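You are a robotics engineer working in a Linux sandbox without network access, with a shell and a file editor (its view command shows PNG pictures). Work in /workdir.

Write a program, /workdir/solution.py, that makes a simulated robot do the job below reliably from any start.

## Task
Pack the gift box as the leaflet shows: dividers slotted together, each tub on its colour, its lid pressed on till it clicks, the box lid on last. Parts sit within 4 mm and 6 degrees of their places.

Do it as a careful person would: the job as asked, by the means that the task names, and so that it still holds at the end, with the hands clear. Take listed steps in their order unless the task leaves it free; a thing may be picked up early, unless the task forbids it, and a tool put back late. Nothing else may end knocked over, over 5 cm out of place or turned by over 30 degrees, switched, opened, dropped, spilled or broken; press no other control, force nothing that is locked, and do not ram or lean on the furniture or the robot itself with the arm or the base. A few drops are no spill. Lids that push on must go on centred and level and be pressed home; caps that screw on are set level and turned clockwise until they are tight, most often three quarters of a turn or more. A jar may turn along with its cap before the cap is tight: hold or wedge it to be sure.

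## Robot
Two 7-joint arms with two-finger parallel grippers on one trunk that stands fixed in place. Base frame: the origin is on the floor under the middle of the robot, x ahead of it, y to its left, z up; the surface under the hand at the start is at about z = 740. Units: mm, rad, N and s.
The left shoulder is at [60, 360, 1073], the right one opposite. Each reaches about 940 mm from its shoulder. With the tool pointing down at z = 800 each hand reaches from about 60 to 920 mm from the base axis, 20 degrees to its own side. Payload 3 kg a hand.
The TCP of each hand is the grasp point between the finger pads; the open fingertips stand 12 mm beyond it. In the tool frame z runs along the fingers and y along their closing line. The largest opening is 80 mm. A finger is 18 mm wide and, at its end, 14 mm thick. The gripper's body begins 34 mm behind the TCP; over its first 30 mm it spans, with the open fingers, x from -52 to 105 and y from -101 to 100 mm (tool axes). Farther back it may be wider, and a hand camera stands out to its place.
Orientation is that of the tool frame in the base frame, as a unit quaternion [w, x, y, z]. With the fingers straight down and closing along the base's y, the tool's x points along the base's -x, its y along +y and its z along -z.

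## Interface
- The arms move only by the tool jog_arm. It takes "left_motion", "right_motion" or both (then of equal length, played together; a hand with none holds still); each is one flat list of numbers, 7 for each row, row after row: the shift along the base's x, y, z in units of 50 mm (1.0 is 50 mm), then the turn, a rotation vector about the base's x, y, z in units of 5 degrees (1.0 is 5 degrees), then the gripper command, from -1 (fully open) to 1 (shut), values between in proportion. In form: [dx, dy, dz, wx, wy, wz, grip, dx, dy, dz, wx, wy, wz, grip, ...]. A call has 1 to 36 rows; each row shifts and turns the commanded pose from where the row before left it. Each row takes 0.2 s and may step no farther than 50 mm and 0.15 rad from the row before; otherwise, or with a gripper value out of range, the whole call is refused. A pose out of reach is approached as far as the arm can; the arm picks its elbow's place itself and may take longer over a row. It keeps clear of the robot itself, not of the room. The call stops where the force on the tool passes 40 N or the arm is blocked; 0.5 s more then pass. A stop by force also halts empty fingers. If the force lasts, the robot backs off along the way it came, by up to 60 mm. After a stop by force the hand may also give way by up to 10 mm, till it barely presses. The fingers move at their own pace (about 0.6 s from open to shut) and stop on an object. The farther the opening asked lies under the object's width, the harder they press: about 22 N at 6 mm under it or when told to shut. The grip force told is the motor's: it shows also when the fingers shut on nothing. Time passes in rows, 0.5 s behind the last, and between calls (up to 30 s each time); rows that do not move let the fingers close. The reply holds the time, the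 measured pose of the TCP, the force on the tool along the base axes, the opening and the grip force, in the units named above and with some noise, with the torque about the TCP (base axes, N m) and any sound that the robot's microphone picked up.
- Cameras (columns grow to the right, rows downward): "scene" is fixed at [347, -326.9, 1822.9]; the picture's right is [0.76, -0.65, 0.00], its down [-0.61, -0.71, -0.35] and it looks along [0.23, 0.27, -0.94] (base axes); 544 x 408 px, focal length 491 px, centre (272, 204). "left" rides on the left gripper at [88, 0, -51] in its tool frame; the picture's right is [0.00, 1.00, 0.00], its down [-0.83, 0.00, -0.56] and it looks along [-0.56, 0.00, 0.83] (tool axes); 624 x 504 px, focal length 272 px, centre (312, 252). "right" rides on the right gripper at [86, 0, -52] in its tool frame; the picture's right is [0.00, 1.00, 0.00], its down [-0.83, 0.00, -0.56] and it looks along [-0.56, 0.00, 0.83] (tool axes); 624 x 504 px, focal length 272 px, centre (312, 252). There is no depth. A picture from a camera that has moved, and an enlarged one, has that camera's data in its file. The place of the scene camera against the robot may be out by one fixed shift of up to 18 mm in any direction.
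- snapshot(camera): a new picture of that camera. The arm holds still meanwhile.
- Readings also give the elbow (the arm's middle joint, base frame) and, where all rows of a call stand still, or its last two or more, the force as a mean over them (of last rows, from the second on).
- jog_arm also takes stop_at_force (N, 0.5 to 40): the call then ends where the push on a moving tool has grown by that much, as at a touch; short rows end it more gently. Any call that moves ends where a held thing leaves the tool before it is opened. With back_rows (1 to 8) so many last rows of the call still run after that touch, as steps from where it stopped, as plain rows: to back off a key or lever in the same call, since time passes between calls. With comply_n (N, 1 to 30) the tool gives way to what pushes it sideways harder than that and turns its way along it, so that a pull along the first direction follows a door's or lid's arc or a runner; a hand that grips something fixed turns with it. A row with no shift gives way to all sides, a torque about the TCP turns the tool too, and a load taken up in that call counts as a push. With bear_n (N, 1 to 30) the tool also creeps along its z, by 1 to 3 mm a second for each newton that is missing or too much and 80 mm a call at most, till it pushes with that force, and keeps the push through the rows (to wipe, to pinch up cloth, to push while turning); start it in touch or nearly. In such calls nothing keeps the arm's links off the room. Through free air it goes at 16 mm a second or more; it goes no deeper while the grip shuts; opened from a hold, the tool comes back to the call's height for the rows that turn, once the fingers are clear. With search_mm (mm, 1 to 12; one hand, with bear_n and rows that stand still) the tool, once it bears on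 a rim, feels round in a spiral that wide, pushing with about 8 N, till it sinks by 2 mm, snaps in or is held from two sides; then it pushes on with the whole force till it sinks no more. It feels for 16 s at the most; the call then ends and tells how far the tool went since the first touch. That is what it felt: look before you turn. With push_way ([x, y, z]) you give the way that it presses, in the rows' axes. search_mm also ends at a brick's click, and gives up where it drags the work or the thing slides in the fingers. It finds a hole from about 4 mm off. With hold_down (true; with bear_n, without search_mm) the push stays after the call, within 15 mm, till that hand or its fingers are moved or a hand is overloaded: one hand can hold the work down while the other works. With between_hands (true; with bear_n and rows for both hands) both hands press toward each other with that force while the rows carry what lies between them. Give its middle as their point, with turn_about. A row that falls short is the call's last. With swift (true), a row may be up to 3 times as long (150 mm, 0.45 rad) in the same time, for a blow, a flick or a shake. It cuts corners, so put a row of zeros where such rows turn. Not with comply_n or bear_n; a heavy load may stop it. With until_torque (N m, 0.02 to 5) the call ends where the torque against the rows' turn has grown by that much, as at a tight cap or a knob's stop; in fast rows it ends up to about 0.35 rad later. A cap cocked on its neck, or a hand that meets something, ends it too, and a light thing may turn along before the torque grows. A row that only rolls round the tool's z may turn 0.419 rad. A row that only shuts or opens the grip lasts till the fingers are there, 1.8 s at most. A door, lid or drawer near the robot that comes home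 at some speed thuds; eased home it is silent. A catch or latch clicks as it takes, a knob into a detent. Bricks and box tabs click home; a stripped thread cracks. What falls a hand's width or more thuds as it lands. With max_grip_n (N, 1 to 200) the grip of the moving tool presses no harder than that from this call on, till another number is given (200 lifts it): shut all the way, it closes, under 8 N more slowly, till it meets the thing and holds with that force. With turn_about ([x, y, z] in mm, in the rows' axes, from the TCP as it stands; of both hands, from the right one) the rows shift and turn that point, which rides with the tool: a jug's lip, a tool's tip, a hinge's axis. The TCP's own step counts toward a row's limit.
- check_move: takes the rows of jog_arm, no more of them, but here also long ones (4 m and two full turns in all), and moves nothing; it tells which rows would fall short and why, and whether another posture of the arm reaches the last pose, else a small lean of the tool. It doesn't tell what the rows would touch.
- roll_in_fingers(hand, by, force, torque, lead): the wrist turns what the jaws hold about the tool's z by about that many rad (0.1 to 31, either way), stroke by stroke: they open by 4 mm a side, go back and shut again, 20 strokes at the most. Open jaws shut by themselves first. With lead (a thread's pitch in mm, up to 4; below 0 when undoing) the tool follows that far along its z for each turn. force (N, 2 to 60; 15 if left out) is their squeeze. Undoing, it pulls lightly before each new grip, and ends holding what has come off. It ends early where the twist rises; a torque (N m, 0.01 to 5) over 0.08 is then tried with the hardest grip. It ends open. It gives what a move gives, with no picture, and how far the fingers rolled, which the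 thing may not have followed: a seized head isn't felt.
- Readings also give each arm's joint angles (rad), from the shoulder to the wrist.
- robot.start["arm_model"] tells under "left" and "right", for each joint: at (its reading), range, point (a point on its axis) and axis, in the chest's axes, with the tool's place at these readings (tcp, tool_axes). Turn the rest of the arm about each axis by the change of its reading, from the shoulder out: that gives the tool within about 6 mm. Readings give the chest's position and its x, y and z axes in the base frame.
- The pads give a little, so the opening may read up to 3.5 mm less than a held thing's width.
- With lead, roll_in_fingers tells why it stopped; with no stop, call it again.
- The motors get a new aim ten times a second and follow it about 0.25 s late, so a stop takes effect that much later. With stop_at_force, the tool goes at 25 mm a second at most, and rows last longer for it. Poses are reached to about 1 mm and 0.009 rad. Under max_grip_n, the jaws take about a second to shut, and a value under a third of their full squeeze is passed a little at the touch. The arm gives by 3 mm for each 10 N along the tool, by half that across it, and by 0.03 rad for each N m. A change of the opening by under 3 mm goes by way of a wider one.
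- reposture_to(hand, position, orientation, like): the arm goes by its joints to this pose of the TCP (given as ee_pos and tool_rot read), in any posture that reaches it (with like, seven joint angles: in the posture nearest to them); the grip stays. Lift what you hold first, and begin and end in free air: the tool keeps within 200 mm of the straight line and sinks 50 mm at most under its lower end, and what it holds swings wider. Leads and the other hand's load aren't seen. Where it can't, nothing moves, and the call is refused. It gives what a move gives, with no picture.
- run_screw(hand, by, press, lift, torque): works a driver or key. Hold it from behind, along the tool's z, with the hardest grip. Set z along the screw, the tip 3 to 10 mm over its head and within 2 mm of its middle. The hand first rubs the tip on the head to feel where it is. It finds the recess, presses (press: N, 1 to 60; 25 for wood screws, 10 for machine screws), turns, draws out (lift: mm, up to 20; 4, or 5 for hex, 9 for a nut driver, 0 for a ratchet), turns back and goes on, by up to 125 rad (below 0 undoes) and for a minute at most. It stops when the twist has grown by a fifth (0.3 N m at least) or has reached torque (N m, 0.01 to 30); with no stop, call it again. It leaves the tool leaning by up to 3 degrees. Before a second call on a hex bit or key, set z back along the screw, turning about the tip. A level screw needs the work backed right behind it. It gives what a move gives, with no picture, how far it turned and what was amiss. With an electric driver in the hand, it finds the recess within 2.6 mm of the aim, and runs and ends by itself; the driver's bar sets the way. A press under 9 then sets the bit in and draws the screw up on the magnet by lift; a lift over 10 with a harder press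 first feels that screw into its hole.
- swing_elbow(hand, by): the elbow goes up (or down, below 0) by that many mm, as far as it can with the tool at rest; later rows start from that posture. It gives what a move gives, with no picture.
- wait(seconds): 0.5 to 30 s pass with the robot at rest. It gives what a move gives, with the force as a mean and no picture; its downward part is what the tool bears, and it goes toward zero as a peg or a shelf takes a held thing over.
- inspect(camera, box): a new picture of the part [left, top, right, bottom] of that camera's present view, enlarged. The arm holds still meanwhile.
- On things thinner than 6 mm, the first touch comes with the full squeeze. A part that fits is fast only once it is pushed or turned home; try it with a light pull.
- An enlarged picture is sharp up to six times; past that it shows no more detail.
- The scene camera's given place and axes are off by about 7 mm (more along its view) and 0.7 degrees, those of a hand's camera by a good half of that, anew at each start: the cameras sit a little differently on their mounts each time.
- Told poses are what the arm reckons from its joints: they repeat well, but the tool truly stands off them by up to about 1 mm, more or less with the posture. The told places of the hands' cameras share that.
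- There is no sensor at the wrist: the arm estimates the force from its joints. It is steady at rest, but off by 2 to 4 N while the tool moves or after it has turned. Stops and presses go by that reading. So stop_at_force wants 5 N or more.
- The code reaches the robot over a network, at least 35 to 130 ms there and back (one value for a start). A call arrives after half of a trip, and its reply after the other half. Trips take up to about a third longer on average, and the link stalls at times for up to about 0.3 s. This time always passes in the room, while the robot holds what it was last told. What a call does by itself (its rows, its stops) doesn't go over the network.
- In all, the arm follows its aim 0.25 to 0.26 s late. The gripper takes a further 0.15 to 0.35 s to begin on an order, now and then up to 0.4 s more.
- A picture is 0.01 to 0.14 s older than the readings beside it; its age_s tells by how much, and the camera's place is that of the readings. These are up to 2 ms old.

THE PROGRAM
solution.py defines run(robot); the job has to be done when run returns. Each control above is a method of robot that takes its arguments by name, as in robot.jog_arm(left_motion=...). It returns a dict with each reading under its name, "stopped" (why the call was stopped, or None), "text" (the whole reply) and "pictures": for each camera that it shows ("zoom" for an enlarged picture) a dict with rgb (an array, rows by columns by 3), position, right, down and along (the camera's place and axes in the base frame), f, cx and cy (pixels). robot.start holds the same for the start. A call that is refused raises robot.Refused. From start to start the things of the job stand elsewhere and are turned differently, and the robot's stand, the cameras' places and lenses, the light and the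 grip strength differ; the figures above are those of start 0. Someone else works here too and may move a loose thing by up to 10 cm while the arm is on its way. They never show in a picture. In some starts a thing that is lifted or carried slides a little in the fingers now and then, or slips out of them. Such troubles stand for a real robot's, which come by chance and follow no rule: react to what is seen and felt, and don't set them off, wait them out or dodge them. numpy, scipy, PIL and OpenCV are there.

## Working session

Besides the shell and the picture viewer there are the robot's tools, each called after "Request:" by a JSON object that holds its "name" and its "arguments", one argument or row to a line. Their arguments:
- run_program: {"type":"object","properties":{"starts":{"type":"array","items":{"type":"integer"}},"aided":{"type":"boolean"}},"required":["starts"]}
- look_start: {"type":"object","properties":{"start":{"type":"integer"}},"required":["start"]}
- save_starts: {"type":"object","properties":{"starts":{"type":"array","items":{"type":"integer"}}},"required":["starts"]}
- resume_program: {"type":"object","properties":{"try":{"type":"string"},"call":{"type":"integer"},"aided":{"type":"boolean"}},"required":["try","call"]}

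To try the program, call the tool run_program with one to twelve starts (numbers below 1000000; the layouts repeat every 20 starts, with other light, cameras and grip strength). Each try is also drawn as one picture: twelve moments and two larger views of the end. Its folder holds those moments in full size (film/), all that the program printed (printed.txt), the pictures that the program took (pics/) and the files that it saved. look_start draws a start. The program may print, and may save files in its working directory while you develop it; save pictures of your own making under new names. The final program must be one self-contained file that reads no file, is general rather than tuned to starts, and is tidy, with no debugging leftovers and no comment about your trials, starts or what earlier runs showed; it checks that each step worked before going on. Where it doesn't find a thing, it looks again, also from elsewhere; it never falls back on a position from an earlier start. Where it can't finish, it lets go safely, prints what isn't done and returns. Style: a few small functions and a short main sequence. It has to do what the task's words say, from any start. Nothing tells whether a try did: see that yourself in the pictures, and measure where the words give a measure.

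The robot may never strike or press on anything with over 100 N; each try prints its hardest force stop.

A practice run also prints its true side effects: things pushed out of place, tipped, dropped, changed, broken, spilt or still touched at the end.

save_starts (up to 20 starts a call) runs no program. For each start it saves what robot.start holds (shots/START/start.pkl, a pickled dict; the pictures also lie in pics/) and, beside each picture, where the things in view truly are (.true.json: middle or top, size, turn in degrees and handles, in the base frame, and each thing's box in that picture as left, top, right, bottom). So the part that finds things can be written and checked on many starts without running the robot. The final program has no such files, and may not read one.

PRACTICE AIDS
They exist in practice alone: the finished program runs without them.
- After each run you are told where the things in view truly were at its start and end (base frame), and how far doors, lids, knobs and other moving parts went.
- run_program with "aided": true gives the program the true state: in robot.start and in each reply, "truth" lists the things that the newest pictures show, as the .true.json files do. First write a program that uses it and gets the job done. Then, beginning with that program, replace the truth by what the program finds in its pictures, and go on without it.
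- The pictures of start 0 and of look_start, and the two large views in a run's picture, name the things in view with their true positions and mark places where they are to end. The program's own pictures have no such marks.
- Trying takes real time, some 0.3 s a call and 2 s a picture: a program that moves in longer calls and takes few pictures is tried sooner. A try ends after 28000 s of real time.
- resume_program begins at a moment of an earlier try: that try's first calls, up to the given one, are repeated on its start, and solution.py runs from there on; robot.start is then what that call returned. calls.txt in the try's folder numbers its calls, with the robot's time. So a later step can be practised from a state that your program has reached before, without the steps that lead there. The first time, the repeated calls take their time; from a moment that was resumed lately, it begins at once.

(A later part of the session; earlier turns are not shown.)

```bash
cd /workdir; cat > dev/fl.sh <<'E'
#!/bin/sh
grep -e "^!! DROP" -e "no way" -e "not reach" -e "examine" -e "  hold" -e "^== close" -e "^== pack" -e "max_grip_n" -e "'stop_at_force': 8} .*force" /workdir/runs/$1/log.txt | awk '/DROP/{n++} n>0' | sed -e "s/[a-z]* hand): the force on the tool changed by as.*/STOP/" -e "s/{'stop_at_force': /f/" -e "s/{'max_grip_n': 200}//" -e 's/  */ /g' -e 's/\[ /[/g' -e 's/\.0\b//g' -e 's/\. / /g' -e 's/\.\]/]/g' -e 's/tub lid //' -e 's/ divider//' -e 's/t=[0-9.]* //' -e 's/F \[[^]]*\]//' -e 's/(\[[0-9, -]*7[56][17]\], 0),* *//g' | head -$2 | cut -c1-130
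E
for s in 10 11 18 19; do echo "--- $s"; sh dev/fl.sh 031_start$s 27; done
```

```text
--- 10
!! DROP long 4 12 [([690, 127, 760], 13)]
 #32 left [609.3, 68.1, 865.6]  w 0 
 examine long [698.9 284.9 760.4] tilt 178 m=0.54 truth [([690, 127, 760], 13)]
!! SETBACK there is no way to take the long
 examine long [690.2 127.8 759.4] tilt 14 m=0.66 truth [([690, 127, 760], 13)]
 hold usual lean 3 yaw -86 open 25 room -0.2
 #72 left [686.7, 196.3, 786.2]  w 25.4 f8} STOP
 examine long [690.1 128 759.7] tilt 14 m=0.65 truth [([690, 127, 760], 13)]
 hold usual lean 3 yaw -86 open 25 room -0.2
 #103 left [687.5, 196.2, 786.8]  w 24.8 f8} STOP
 examine long [689.1 142.3 760.5] tilt 14 m=0.50 truth [([690, 127, 760], 13)]
 hold usual lean 3 yaw -86 open 25 room -0.6
 #127 left [684.9, 230.3, 786.7]  w 24.8 f8} STOP
 examine long [688.8 147.4 760.8] tilt 14 m=0.52 truth [([690, 127, 760], 13)]
 hold usual lean 3 yaw -86 open 25 room -0.3
 #151 left [685, 234.7, 787.1]  w 25.1 f8} STOP
--- 11
!! DROP long 13 24 [([603, 11, 782], 15)]
 #33 left [563.2, 14, 865.1]  w 0 
 examine long [603.6 10.6 781.6] tilt 15 m=0.72 truth [([603, 11, 782], 15)]
 hold usual lean 15 yaw -90 open 20 room 9
 #56 left [604.4, 75.6, 808.5]  w 2.1 
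== pack_divider short call 71
 #79 left [655.3, 268.6, 772.3]  w 2.1 
 #82 left [564.9, -29.6, 867]  w 0 
 #83 left [564.9, -29.6, 867]  w 0 
!! DROP short 7 20 [([642, 105, 747], 87)]
 #84 left [564.9, -29.6, 867]  w 0 
 examine short [642.6 104.2 747.8] tilt 89 m=0.85 truth [([642, 105, 747], 87)]
 hold other 180 lean 15 yaw -65 open 38 room 7.3
 #107 left [624.4, 154.2, 775.5]  w 38.5 f8} STOP
 examine short [642.4 104.1 747.8] tilt 89 m=0.91 truth [([642, 105, 747], 87)]
 hold other 180 lean 15 yaw -65 open 38 room 6.2
 #131 left [624.5, 154.1, 775.3]  w 37.8 f8} STOP
 #144 left [689.2, 266.2, 771.2]  w 2.1 
== pack_divider short call 159
 #170 left [636.5, 139.6, 771.5]  w 0 
 #184 left [607.9, 149.8, 771.5]  w 0 
 #199 left [617, 131.1, 771.9]  w 0 
 examine short [642.5 104.1 747.7] tilt 89 m=0.86 truth [([642, 105, 747], 87)]
 hold other 180 lean 15 yaw -65 open 38 room 6.3
 #223 left [625.1, 154.3, 775.3]  w 38.1 f8} STOP
 #238 left [608.4, 148, 771.1]  w 0 
 #253 left [617, 131.8, 770.1]  w 0 
--- 18
!! DROP long 11 21 [([672, 44, 781], 16)]
 #33 left [621.1, 24.3, 865.2]  w 0 
 examine long [671.8 44.1 780.7] tilt 17 m=0.77 truth [([672, 44, 781], 16)]
 hold usual lean 17 yaw -88 open 20 room 7.8
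 #57 left [669.6, 114.6, 770.3]  w 2 
== pack_divider short call 72
 #80 left [731.6, 240.1, 772.6]  w 2 
 #83 left [689.8, 131, 871.1]  w 0 
 #84 left [689.8, 131.1, 871.1]  w 0 
!! DROP short 1 19 [([737, 194, 761], 13), ]
 #85 left [689.8, 131, 871.1]  w 0 
 examine short [737.3 194 760.7] tilt 16 m=0.77 truth [([737, 194, 761], 13), ]
 hold usual lean 1 yaw -86 open 25 room 8.2
 #109 left [734.3, 229.7, 771.4]  w 2 
== pack_divider short call 124
 #132 left [699.3, 238.5, 772.4]  w 2 
 #135 left [609.6, -9.2, 865.7]  w 0 
 #136 left [609.6, -9.2, 865.7]  w 0 
!! DROP short 8 19 [([662, 58, 763], 73)]
 #137 left [609.6, -9.2, 865.7]  w 0 
 examine short [662.6 58.4 762.5] tilt 76 m=0.85 truth [([662, 58, 763], 73)]
 hold other 180 lean 31 yaw -27 open 38 room -0.5
 #159 left [617.3, 91.9, 772.1]  w 37.8 f8} STOP
 examine short [662.2 58.2 762.3] tilt 75 m=0.83 truth [([662, 58, 763], 72)]
 hold usual lean 31 yaw -26 open 35 room -4.3
 #183 left [625, 67.5, 779.4]  w 34.4 f8} STOP
 examine short [662 58.6 762.5] tilt 76 m=0.85 truth [([662, 59, 763], 73)]
--- 19
!! DROP long 4 12 [([667, 200, 760], 89)]
 #33 left [602.8, 128.5, 865.3]  w 0 
 examine long [667.7 199.4 760.1] tilt 88 m=0.77 truth [([667, 200, 760], 89)]
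 hold other 180 lean 20 yaw 90 open 38 room 1.7
 #56 left [671.4, 113.7, 788.5]  w 0 
 examine long [662 201 759.7] tilt 90 m=0.77 truth [([662, 202, 760], 90)]
 hold other 180 lean 10 yaw 85 open 38 room 3.9
 #82 left [655.1, 115.2, 784.9]  w 24.8 
 #91 right [502.6, -20.3, 946.3]  w 2 
== pack_divider short call 111
 #120 left [692.6, 365.2, 772.4]  w 2 
 #123 left [665.1, 283.2, 872.3]  w 0 
 #124 left [665, 283.2, 872.3]  w 0 
!! DROP short 2 26 [([708, 322, 755], 116)]
 #125 left [665.1, 283.2, 872.3]  w 0 
 examine short [708 321.1 754.6] tilt 113 m=0.88 truth [([708, 322, 755], 116)]
 hold other 180 lean 8 yaw -86 open 38 room -0.3
 #148 left [707.2, 376.5, 772.4]  w 38.2 f8} STOP
 examine short [707.9 320.7 754 ] tilt 112 m=0.87 truth [([726, 332, 761], 13), ([708, 321, 755], 115)]
 hold other 180 lean 22 yaw -85 open 38 room 0.1
 #171 left [712.7, 376.5, 777]  w 38 f8} STOP
 #185 left [695.1, 351.8, 772.4]  w 0 
 examine short [710.9 320.8 753.6] tilt 110 m=0.84 truth [([726, 332, 761], 13), ([711, 322, 754], 111)]
 hold other 180 lean 25 yaw -85 open 38 room -0.5
 #209 left [696.9, 374.7, 776.6]  w 38 f8} STOP
 examine short [711.6 321 753.9] tilt 110 m=0.82 truth [([726, 332, 761], 13), ([712, 322, 754], 111)]
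 hold other 180 lean 20 yaw -85 open 38 room -0.5
```

```bash
cd /workdir && ls && wc -l src/* && cat dev/build.sh && cat dev/drop.sh && cat dev/wrap.py
```

```text
dev
pics
runs
shots
solution.py
src
src_v1
src_v2
src_v3
start0
view
   69 src/a_geometry.py
   86 src/b_parts.py
  235 src/c_vision.py
  103 src/d_arm.py
  143 src/e_bench.py
  194 src/f_handling.py
  170 src/g_fallen.py
  144 src/h_job.py
 1144 total
#!/bin/sh
cd /workdir
cat src/*.py > solution.py
[ "$1" = final ] || cat dev/wrap.py >> solution.py
python -c "import ast;ast.parse(open('/workdir/solution.py').read())"
#!/bin/sh
# drop.sh prob "kinds" stop
cd /workdir; sh dev/build.sh
sed -i -e "s/^_DROP = 0;.*/_DROP = $1; _DROPPED = []; _KINDS = ($2,)/" -e "s/^_VERB = False; _STOP = 0/_VERB = False; _STOP = $3/" solution.py
grep -n -e "^_DROP =" -e "^_VERB" solution.py


# ================================================================ DEV ONLY
import pickle as _pk, time as _tm, sys as _sys, traceback as _tb
np.set_printoptions(precision=1, suppress=True, linewidth=200)
_LOG = open('log.txt', 'w'); _CALLS = []; _STATE = {'truth': None, 'pic': 0, 'quiet': 0, 'fits': []}
def _log(*a): print(*a, file=_LOG, flush=True)
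class _Rec:
    def __init__(s, r):
        s.r = r; s.start = r.start; s.Refused = r.Refused; _CALLS.append(('start', {}, s.pack(r.start)))
    def pack(s, rep):
        rep = dict(rep)
        rep['pictures'] = {k: {**v, 'rgb': cv2.imencode('.png', v['rgb'], [cv2.IMWRITE_PNG_COMPRESSION, 1])[1]} for k, v in (rep.get('pictures') or {}).items()}
        return rep
    def __getattr__(s, n):
        def call(**kw):
            rep = getattr(s.r, n)(**kw); _CALLS.append((n, kw, s.pack(rep)))
            if rep.get('truth'):
                _STATE['truth'] = rep['truth']
            if n in ('snapshot', 'inspect'): _STATE['pic'] = len(_CALLS) - 1; _log(f'  #{len(_CALLS)-1} {n} {kw}')
            elif n != 'check_move':
                h = 'left' if 'left_motion' in kw or kw.get('hand') == 'left' else 'right'
                heard = [l for l in rep['text'].split('\n') if 'heard' in l]
                if len(kw) > 1 and ('max_grip_n' not in kw or kw['max_grip_n'] == 200 and kw[h + '_motion'][6] == 1) or rep['stopped'] or heard or _VERB:
                    _log(f'  #{len(_CALLS)-1} t={rep["t"]} {h}', rep[h + '_ee_pos'], 'F', rep[h + '_contact_force'], 'w', rep[h + '_gripper_width'], {k: v for k, v in kw.items() if 'motion' not in k and n == 'jog_arm'} or n, (rep['stopped'] or '')[20:70], *heard)
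            return rep
        return call
_VERB = False; _STOP = 0
def _truth_err(shape, pose):
    if getattr(shape, 'frame', None) is not None: pose = pose @ inv(shape.frame); shape = shape.orig
    nm = {'box': 'gift box', 'box lid': 'gift box lid'}.get(shape.name, shape.name)
    c = apply(pose, (0, 0, {'box lid': 27.5}.get(shape.name, shape.size[2] / 2)))
    ts = [t for t in _STATE['truth'] or [] if t['name'] == nm]
    if not ts: return ''
    t = min(ts, key=lambda t: np.linalg.norm(c - t['centre']))
    dy = (heading(pose) - t['yaw'] - (90 if 'box' in nm else 0) + 90) % 180 - 90
    return f'err {c - t["centre"]} ' + ('' if shape.rounding else f'dyaw {dy:.1f} ') + f'ttilt {t["tilt"]}'
_FITS = []
_sf = Shape.seen_from
def _sf2(self, frame):
    s = _sf(self, frame); object.__setattr__(s, 'frame', frame); object.__setattr__(s, 'orig', self); return s
Shape.seen_from = _sf2
_look = Arm.look
def _l(self):
    v = _look(self); v.n = _STATE['pic']; return v
Arm.look = _l
def _wrapfit(f):
    def g(views, shape, pose, freedom, *doubt):
        t0 = _tm.process_time()
        p, m = f(views, shape, pose, freedom, *doubt)
        who = _sys._getframe(1).f_code.co_name
        ret = p, m
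        if getattr(shape, 'frame', None) is not None: pose, p, shape = pose @ inv(shape.frame), p @ inv(shape.frame), shape.orig
        if who not in ('find', '<genexpr>', '<listcomp>', 'standing', 'refit', 'fit_freely'):
            _log(f'    fit {who} {shape.name} m={m:.2f} at', where(p), f'h={heading(p):.1f} tilt={tilt(p):.1f} moved', where(np.linalg.inv(pose) @ p), _truth_err(shape, p), f'{_tm.process_time()-t0:.1f}s')
            _FITS.append(dict(who=who, views=[(v.n, cv2.imencode('.png', v.clear.astype(np.uint8))[1]) for v in views], shape=shape.name, pose=pose, freedom=freedom, doubt=doubt[:1], p=p.copy(), m=m))
        return ret
    return g
fit, refit = _wrapfit(fit), _wrapfit(refit)
_REPLAY = False
_find = find
def find(view, shape, *a, **k):
    r = _find(view, shape, *a, **k)
    if r: _log(f'    find {shape.name}', *[np.r_[where(p)[:2], heading(p)].round() for p in r])
    return r
_persist = persist
def persist(bench, action, *d):
    if _STOP and sum(isinstance(p, Part) for p in bench.packed) >= _STOP and action is not confirm: return False
    if _ONLY and action.__name__ not in _ONLY: return True
    _log('==', action.__name__, *[x if isinstance(x, str) else getattr(x, 'name', '') for x in d], f'call {len(_CALLS)-1}')
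    if _ONLY and action is confirm and not bench.packed: return True
    return _persist(bench, action, *d)
_need = need
def need(c, t):
    if not c: _log('!! SETBACK', t)
    _need(c, t)
_pick = pick
def pick(part, pose):
    _log('    pick', part.shape.name, where(pose), f'yaw {heading(pose):.0f} lean {180-tilt(part.tool):.1f}'); return _pick(part, pose)
_nudge = nudge
def nudge(part, pose):
    _log('!! NUDGE', where(pose)); return _nudge(part, pose)
_settle = Arm.settle
def _s(self, goal):
    n = len(_CALLS); _settle(self, goal); _log(f'    settle x{len(_CALLS)-n}', np.array2string(self.way_to(goal), precision=2), 'goal', where(goal))
Arm.settle = _s
_cal = calibrate
def calibrate(bench, arm):
    _cal(bench, arm); _log('    mount', *where(arm.mount).round(2), *Rotation.from_matrix(arm.mount[:3, :3]).as_rotvec(degrees=True).round(3), 'box', where(bench.box), f'{heading(bench.box):.2f}', _truth_err(BOX, bench.box))
def _tr(shape):
    nm = {'box lid': 'gift box lid'}.get(shape.name, shape.name)
    return [(t['centre'], t['tilt']) for t in _STATE['truth'] or [] if t['name'] == nm and (t['tilt'] > 2 or shape is not LID)]
_search = search
def search(bench, arm, shape, others):
    t0 = _tm.process_time(); r = _search(bench, arm, shape, others)
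    _log('    search', shape.name, *[np.r_[where(p @ shape.middle), tilt(p)].round() for p in r[:4]], 'truth', _tr(shape), f'{_tm.process_time()-t0:.0f}s'); return r
_examine = examine
def examine(arm, shape, pose):
    p, m = _examine(arm, shape, pose); _FITS.append(dict(who='exam', shape=shape.name, pose=pose, p=p, m=m, n=_STATE['pic'])); _log('    examine', shape.name, where(p @ shape.middle), f'tilt {tilt(p):.0f} m={m:.2f}', 'truth', _tr(shape)); return p, m
_hold = best_hold
def best_hold(parts, pose, obstacles, failed):
    part, h, p = _hold(parts, pose, obstacles, failed); g = p @ h.tool
    _log('    hold', 'usual' if h.tool is part.tool else f'other {angle(h.tool, part.tool):.0f}', f'lean {180-tilt(g):.0f} yaw {heading(g @ turn(y=180)):.0f} open {h.opening:.0f} room {room_for(h, p, obstacles, 9):.1f}'); return part, h, p
_DROP = 0; _DROPPED = []; _KINDS = ()
_place = place; _TIMES = 1; _ONLY = None
def place(bench, part):
    rng = np.random.default_rng(int(abs(where(bench.box)[0]) * 1000) + len(_CALLS)); arm = part.arm
    if _sys._getframe(1).f_code.co_name == 'pack' and _DROPPED.count(len(bench.packed)) < _TIMES and rng.random() < _DROP and any(k in part.shape.name for k in _KINDS):
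        _DROPPED.append(len(bench.packed))
        way = arm.way_to(shift(z=part.sag) @ bench.box @ part.seat @ shift(*part.lookout) @ part.tool)
        n = int(max(norm(way[:3]) / rng.choice([16, 16, 31]), norm(way[3:]) / 5)) + 2
        sh = np.diff(1 - np.cos(np.linspace(0, np.pi, n + 1))) / 2; k = int(rng.random() ** 1.5 * n)
        rows = [[*x * way[:3] / 50, *x * way[3:] / 5, 1 if i < k else 1 - (part.width + 8) / 40] for i, x in enumerate([*sh, 0, 0, 0][:k + 6])]
        arm.reply = arm.robot.jog_arm(**{arm.name + '_motion': [float(x) for r in rows[:36] for x in r]}); arm.fingers(0); arm.fingers(0)
        _log('!! DROP', part.shape.name, k, n, _tr(part.shape)); raise Setback('test drop')
    return _place(bench, part)
_run = run
def run(robot):
    t0 = _tm.time()
    try: _run(_Rec(robot))
    except Exception: _log(_tb.format_exc()); raise
    finally:
        _log('real', round(_tm.time() - t0), 'calls', len(_CALLS))
        if not _REPLAY: _pk.dump(_CALLS, open('calls.pkl', 'wb')); _pk.dump(_FITS, open('fits.pkl', 'wb'))
```

```bash
cd /workdir && cat src/a_geometry* src/b_parts* src/c_vision*
```

```text
"""Packs the gift box: dividers, tubs, tub lids and the box lid, in the leaflet's order.

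Every part is found in the hand cameras' pictures by fitting its outline.  A pose is a 4x4
matrix in the base frame; lengths are in mm and angles in degrees.
"""
from contextlib import suppress
from copy import copy
from dataclasses import dataclass, replace
from itertools import product

import cv2
import numpy as np
from numpy.linalg import inv, norm
from scipy.ndimage import binary_erosion, gaussian_filter1d
from scipy.optimize import least_squares, linear_sum_assignment
from scipy.spatial.transform import Rotation

# ---------------------------------------------------------------- poses

TABLE = 740.0


def shift(x=0.0, y=0.0, z=0.0):
    pose = np.eye(4)
    pose[:3, 3] = x, y, z
    return pose


def turn(x=0.0, y=0.0, z=0.0):
    pose = np.eye(4)
    pose[:3, :3] = Rotation.from_rotvec([x, y, z], degrees=True).as_matrix()
    return pose


def step(six):
    return shift(*six[:3]) @ turn(*six[3:])


def apply(pose, points):
    return np.asarray(points, float) @ pose[:3, :3].T + pose[:3, 3]


def where(pose):
    return pose[:3, 3]


def heading(pose):
    return np.degrees(np.arctan2(pose[1, 0], pose[0, 0]))


def tilt(pose):
    return np.degrees(np.arccos(np.clip(pose[2, 2], -1, 1)))


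def angle(a, b):
    """The turn between two poses."""
    return np.degrees(Rotation.from_matrix(a[:3, :3].T @ b[:3, :3]).magnitude())


def gap(a, b):
    """Level distance between two poses."""
    return norm(where(a)[:2] - where(b)[:2])


def tool_at(point, yaw=0.0, pitch=0.0):
    """Fingers down; the camera looks towards yaw, more steeply the greater the pitch."""
    return shift(*point) @ turn(z=yaw) @ turn(y=180 + pitch)


# ---------------------------------------------------------------- the parts

# Colours are (log red/green, log green/blue), which shade hardly changes.
WOOD, RED, GOLD, STEEL = (0.22, 0.32), (0.90, 0.0), (0.24, 0.68), (0.0, 0.0)
TUB_COLOURS = {"pistachio": (-0.41, 0.50), "walnut": (-0.27, -0.28), "almond": (0.60, 0.36),
               "date": (0.26, -0.47), "cashew": (0.06, 0.14), "raisin": (0.18, 0.90)}
DARKER, LIGHTER = -1, 1     # in place of a colour: compared with what is round it
FLOOR = 4.0                 # height of the box floor, and of the trays' floors
CELLS = [(x, y) for y in (-68.0, 0.0, 68.0) for x in (34.0, -34.0)]


def ring(radius, z, x=0.0, y=0.0):
    angles = np.linspace(0, 2 * np.pi, 48, endpoint=False)
    return np.c_[x + radius * np.cos(angles), y + radius * np.sin(angles), np.full(48, z)]


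def block(x, y, z):
    return np.array([(a, b, c) for a in x for b in y for c in z], float)


@dataclass(frozen=True, eq=False)
class Shape:
    """A thing as convex pieces (corner points, colour); its origin is under its middle."""
    name: str
    pieces: tuple
    rounding: float = 0.0   # radius of its corners, seen from above
    slots: tuple = ()       # the middles of a divider's slots, as (x, z)

    @property
    def points(self):
        return np.vstack([corners for corners, _ in self.pieces])

    @property
    def size(self):
        """Half its length, half its width, and its height."""
        return self.points.max(0)

    @property
    def colour(self):
        return self.pieces[0][1]

    @property
    def middle(self):
        return shift(z=self.size[2] / 2)

    @property
    def flip(self):
        return self.middle @ turn(x=180) @ inv(self.middle)

    def seen_from(self, frame):
        return replace(self, pieces=tuple((apply(inv(frame), corners), colour) for corners, colour in self.pieces))

    def body(self):
        return replace(self, pieces=tuple(piece for piece in self.pieces if np.ptp(piece[0][:, 2]) > 0))

    def face(self):
        """The flat pieces that mark its top."""
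        return replace(self, pieces=tuple(piece for piece in self.pieces if np.ptp(piece[0][:, 2]) == 0))

    def top_edge(self):
        """What shows of a divider against the box's floor, which has its colour."""
        return replace(self, pieces=((self.points[self.points[:, 2] > 0], LIGHTER),))


def tub_shape(name):
    body = np.vstack([ring(26, 0.5), ring(26.1, 33.5), ring(23.6, 41.8)])
    return Shape(name + " tub", ((body, TUB_COLOURS[name]), (ring(22.1, 41.8), DARKER)), 26)


def divider_shape(name, length, *slots):
    return Shape(name + " divider", ((block((-length / 2, length / 2), (-1, 1), (0, 26)), GOLD),), slots=slots)


BOX = Shape("box", ((block((-71, 71), (-105, 105), (FLOOR, 30)), RED),))
BOX_LID = Shape("box lid", ((block((-75.4, 75.4), (-109.3, 109.3), (0, 37.5)), RED),
                            (block((-75.4, 75.4), (-7, 7), (37.5,)), GOLD)))
BOW = Shape("bow", ((block((-16, 16), (-38, 38), (38, 55)), GOLD),))
DIVIDERS = LONG, SHORT = divider_shape("long", 202, (-34, 20), (34, 20)), divider_shape("short", 134, (0, 6))
TUBS = {name: tub_shape(name) for name in TUB_COLOURS}
LID = Shape("tub lid", ((ring(21, 10.2), STEEL),
                        (np.vstack([ring(27.1, 0), ring(27.1, 10.3), ring(26.4, 11)]), GOLD)), 27)
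TABLE_TOP = Shape("table", ((block((-2000, 2000), (-2000, 2000), (0,)), WOOD),))
TRAY = Shape("tray", ((np.vstack([ring(14, z, x, y) for x in (-73.5, 73.5) for y in (-108.5, 108.5)
                                  for z in (2, 13)]), STEEL),), 14)


# ---------------------------------------------------------------- seeing

OUTLINE_POINTS = 120


def chroma(rgb):
    logs = np.log(rgb + 6.0)
    return np.stack([logs[..., 0] - logs[..., 1], logs[..., 1] - logs[..., 2]], -1)


def colour_cast(rgb):
    """How far the camera's colours are off, judged by the wooden table."""
    colours, wood = chroma(cv2.blur(rgb.astype(np.float32), (5, 5)))[::4, ::4].reshape(-1, 2), WOOD
    for width in (0.2, 0.12, 0.12):
        wood = np.median(colours[norm(colours - wood, axis=1) < width], axis=0)
    return np.nan_to_num(wood - WOOD)


def hand_pieces(opening):
    """The fingers and the hand's body as convex pieces in the tool frame."""
    pieces = [block((-30, 30), (-101, 101), (-60, -35))]
    for side in (-1, 1):
        pad, back, knee, root = side * (opening / 2 + np.array([0, 15, 20, 37]))
        pieces.append(block((-9, 9), (pad, back), (-8, 12)))
        pieces.append(np.vstack([block((-10, 10), (pad, back), (-4,)), block((-16, 16), (knee, root), (-45,))]))
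    return pieces


class View:
    """A picture with its camera's pose and a mask of what is in plain view."""

    def __init__(self, picture, mount, cast=0.0):
        self.told = shift(*picture["position"])
        axes = np.c_[picture["right"], picture["down"], picture["along"]]
        self.told[:3, :3] = Rotation.from_matrix(axes).as_matrix()
        self.camera = self.told @ mount
        self.f, self.centre = picture["f"], np.array([picture["cx"], picture["cy"]]) - 0.5
        self.rgb = cv2.GaussianBlur(picture["rgb"].astype(np.float32), (0, 0), 0.7)
        self.cast = cast
        self.clear = np.ones(self.rgb.shape[:2], np.float32)

    def project(self, points):
        local = (points - where(self.camera)) @ self.camera[:3, :3]
        return self.centre + self.f * local[..., :2] / np.maximum(local[..., 2:], 1.0)

    def without(self, blocks):
        """The same view, less what these convex blocks hide."""
        view = copy(self)
        view.clear = self.clear.copy()
        for corners in blocks:
            if np.max((corners - where(self.camera)) @ self.camera[:3, 2]) > 1:
                hull = cv2.convexHull(np.clip(self.project(corners), -30000, 30000).astype(np.int32))
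                cv2.fillConvexPoly(view.clear, hull, 0.0)
        return view

    def unshaded(self):
        """The same view in even brightness, free of the glints and shadows on bare steel."""
        view = copy(self)
        view.rgb = 120 * (self.rgb + 6) / (self.rgb + 6).mean(2, keepdims=True) - 6
        return view

    def read(self, pixels):
        """Colours at a 2-D array of pixels, and whether each is in plain view."""
        pixels = pixels.astype(np.float32)
        rgb = cv2.remap(self.rgb, pixels, None, cv2.INTER_LINEAR, borderMode=cv2.BORDER_REPLICATE)
        return rgb, cv2.remap(self.clear, pixels, None, cv2.INTER_NEAREST) > 0

    def colours(self, points):
        rgb, seen = self.read(self.project(points))
        return chroma(rgb) - self.cast, seen

    def scale(self, pose):
        """Pixels to a millimetre at this pose."""
        return self.f / max((where(pose) - where(self.camera)) @ self.camera[:3, 2], 20.0)


def outline(view, pose, corners):
    """Points on a convex piece's outline (its own frame), with the outward normals in the picture."""
    pixels = view.project(apply(pose, corners))
    first = cv2.convexHull(pixels.astype(np.float32), returnPoints=False)[:, 0]
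    second = np.roll(first, -1)
    along = pixels[second] - pixels[first]
    length = norm(along, axis=1)
    counts = np.maximum(1, np.round(OUTLINE_POINTS * length ** 0.6 / np.sum(length ** 0.6))).astype(int)
    side = np.repeat(np.arange(len(first)), counts)
    share = np.concatenate([(np.arange(n) + 0.5) / n for n in counts])[:, None]
    normals = np.c_[along[:, 1], -along[:, 0]] / np.maximum(length, 1e-6)[:, None]
    return corners[first][side] * (1 - share) + corners[second][side] * share, normals[side]


def edges(view, pose, piece, reach):
    """Looks up to reach pixels across a piece's outline for the edge where its colour ends."""
    points, normals = outline(view, pose, piece[0])
    offsets = np.arange(-reach - 4, reach + 4.1, 0.5)
    pixels = view.project(apply(pose, points))[:, None] + offsets[:, None] * normals[:, None]
    rgb, seen = view.read(pixels)
    if piece[1] in (DARKER, LIGHTER):
        brightness = np.log(gaussian_filter1d(rgb.mean(2), 1.0, axis=1) + 10)
        rise = 10 * piece[1] * (brightness[:, 5:-7] - brightness[:, 7:-5])
    else:
        unlike = gaussian_filter1d(norm(chroma(rgb) - view.cast - piece[1], axis=2), 1.5, axis=1)
        rise = (unlike[:, 12:] - unlike[:, :-12]) / (0.25 + unlike[:, :-12])
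    slope = norm(gaussian_filter1d(rgb, 1.2, axis=1, order=1), axis=2)[:, 6:-6]
    slope /= 20 + gaussian_filter1d(rgb.mean(2), 6, axis=1)[:, 6:-6]
    strength = slope * np.clip(rise + 0.1, 0, 1)
    best = 1 + np.argmax((strength * np.exp(-0.7 * (offsets[6:-6] / reach) ** 2))[:, 1:-1], axis=1)
    rows = np.arange(len(best))
    before, peak, after = (strength[rows, best + i] for i in (-1, 0, 1))
    nudge = np.clip((after - before) / np.maximum(2 * peak - before - after, 1e-6) / 4, -0.25, 0.25)
    found = pixels[rows, best + 6] + nudge[:, None] * normals
    weight = np.clip(peak / 0.02, 0, 1) * (peak >= np.maximum(before, after))
    visible = seen[rows, best + 2] & seen[rows, best + 10]
    return points[visible], normals[visible], found[visible], weight[visible]


def fit(views, shape, pose, freedom, doubt=8.0):
    """Refines a pose, good to doubt mm, by the shape's edges in these views.

    freedom: how far it may be off along and about its own axes.  Returns the pose and its
    match, the share of the outline that lies on edges."""
    start, six, freedom = pose, np.zeros(6), np.maximum(freedom, 1e-4)
    scale = max(view.scale(pose) for view in views)
    for reach in np.geomspace(max(doubt * scale, 3), 3, 6).round():
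        measured = [(view, *edges(view, pose, piece, reach)) for view in views for piece in shape.pieces]
        weight = np.concatenate([m[4] for m in measured])
        if len(weight) < 12:
            return start, 0.0

        def misses(six):
            moved = start @ step(six)
            return np.concatenate([np.sum((view.project(apply(moved, points)) - found) * normals, 1)
                                   for view, points, normals, found, _ in measured])

        slopes = np.stack([(misses(six + d) - misses(six)) / 0.01 for d in 0.01 * np.eye(6)], 1) * freedom
        for softness in (reach / 2, reach / 3, reach / 4):
            miss = misses(six)
            trust = weight / (1 + (miss / softness) ** 2) ** 2 / softness ** 2 / 4
            six -= freedom * np.linalg.solve(slopes.T * trust @ slopes + np.eye(6),
                                             slopes.T * trust @ miss + six / freedom)
        pose = start @ step(six)
    expected = max(len(weight), 0.4 * OUTLINE_POINTS * len(measured))
    return pose, float(np.sum(weight * (np.abs(misses(six)) < 1.0 + 0.3 * scale)) / expected)


def best_of(fits):
    return max(fits, key=lambda pose_and_match: pose_and_match[1])


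def refit(views, shape, pose, freedom, doubt=5.0, turns=(turn(),)):
    """Like fit, but a poor match gives way to a clearly better one begun from around the pose."""
    first = fit(views, shape, pose, freedom, doubt)
    if first[1] > 0.6:
        return first
    offsets = product(*[(-0.8 * far, 0, 0.8 * far) if far > 2.5 else (0,) for far in freedom[:3]])
    best = best_of(fit(views, shape, pose @ shift(*offset) @ turned, freedom, doubt)
                   for offset, turned in product(offsets, turns))
    return best if best[1] > first[1] + 0.12 else first


def stencil(shape, yaw, cell):
    """The edges of the shape's top, seen from above, as complex numbers of twice their direction."""
    half = int(norm(shape.size[:2]) / cell) + 4
    marks = np.zeros((2 * half + 1,) * 2, np.complex64)
    for corners, _ in shape.pieces:
        top = apply(turn(z=yaw), corners[corners[:, 2] > corners[:, 2].max() - 0.5]) / cell + half
        top = cv2.convexHull(top[:, :2].astype(np.float32))[:, 0]
        for a, b in zip(top, np.roll(top, -1, 0)):
            along = complex(*(b - a))
            places = np.linspace(a, b, int(2 * abs(along)) + 1, endpoint=False).round().astype(int)
            np.add.at(marks, tuple(places.T), -along ** 2 / abs(along) / len(places))
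    return marks / np.abs(marks).sum()


def candidates(view, shape, level, region, yaws, count):
    """The poses within a region (x0, x1, y0, y1) where edges of its colour are most like the shape's top."""
    cell = 2.0
    border = int(norm(shape.size[:2]) / cell) + 4
    xs, ys = (np.arange(low - cell * border, high + cell * border, cell) for low, high in (region[:2], region[2:]))
    grid = np.stack(np.meshgrid(xs, ys, [level + shape.size[2]], indexing="ij"), -1)[:, :, 0]
    rgb, seen = view.read(view.project(grid))
    width = np.clip(0.5 * norm(np.subtract(shape.colour, WOOD)), 0.15, 0.3)
    likeness = np.exp(-np.sum((chroma(rgb) - view.cast - shape.colour) ** 2, 2) / width ** 2)
    slope_x, slope_y = np.gradient(cv2.GaussianBlur(np.log(rgb + 10), (0, 0), 0.6), axis=(0, 1))
    slope = slope_x + 1j * slope_y
    field = np.sum(slope ** 2, 2) / (np.sum(np.abs(slope) ** 2, 2) + 0.005)
    field *= (0.15 + cv2.dilate(likeness, np.ones((3, 3)))) * binary_erosion(seen, iterations=2)
    scores = np.array([sum(cv2.filter2D(np.float32(part(field)), -1, np.float32(part(marks))) for part in (np.real, np.imag))
                       for marks in (stencil(shape, yaw, cell) for yaw in yaws)])[:, border:-border, border:-border]
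    best, found = scores.max(0), []
    while len(found) < count and best.max() > 0.06:
        i, j = np.unravel_index(best.argmax(), best.shape)
        found.append(shift(xs[i + border], ys[j + border], level) @ turn(z=yaws[scores[:, i, j].argmax()]))
        cv2.circle(best, (int(j), int(i)), 6, -1.0, -1)
    return found


def has_its_colour(view, shape, pose):
    """Whether the colour just inside the outline is the shape's own rather than another thing's."""
    points, normals = outline(view, pose, shape.pieces[0][0])
    inwards = np.array([2, 3])[:, None, None] * max(0.7 * view.scale(pose), 1.0) * normals
    rgb, seen = view.read(view.project(apply(pose, points)) - inwards)
    if not seen.any():
        return False
    colour = np.median(chroma(rgb[seen]), axis=0) - view.cast
    known = np.array([shape.colour, WOOD, RED, STEEL, *TUB_COLOURS.values()])
    distances = np.min([norm(colour - depth * known, axis=1) for depth in np.linspace(0.6, 1.1, 6)], axis=0)
    return distances[0] < max(distances.min() + 0.05, 0.15)


def has_its_length(view, shape, pose):
    """Whether the gold of a standing divider ends where this one's should."""
    along = np.linspace(-120, 120, 121)
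    colours, seen = view.colours(apply(pose, block(along, (0,), (17,)))[None])
    gold = norm(colours - GOLD, axis=2) < norm(colours - WOOD, axis=2)
    return np.sum(seen & (gold == (np.abs(along) < shape.size[0]))) > 0.9 * np.sum(seen)


def is_it(view, shape, pose, match):
    """Whether a fitted outline truly belongs to a thing of this shape."""
    if shape in DIVIDERS:
        return match > 0.3 and has_its_length(view, shape, pose)
    return match > 0.43 and has_its_colour(view, shape, pose)


def find(view, shape, level, region, yaws=(0,), count=8):
    """The poses of the things of this shape that stand within a region, the best match first."""
    freedom = [8, 8, 1, 0, 0, 4 * (len(yaws) > 1)]
    fits = [fit([view], shape, pose, freedom) for pose in candidates(view, shape, level, region, yaws, count)]
    found, apart = [], 16 if shape in DIVIDERS else 25
    for pose, match in sorted(fits, key=lambda pair: -pair[1]):
        if is_it(view, shape, pose, match) and all(gap(pose, other) > apart for other in found):
            found.append(pose)
    return found
```

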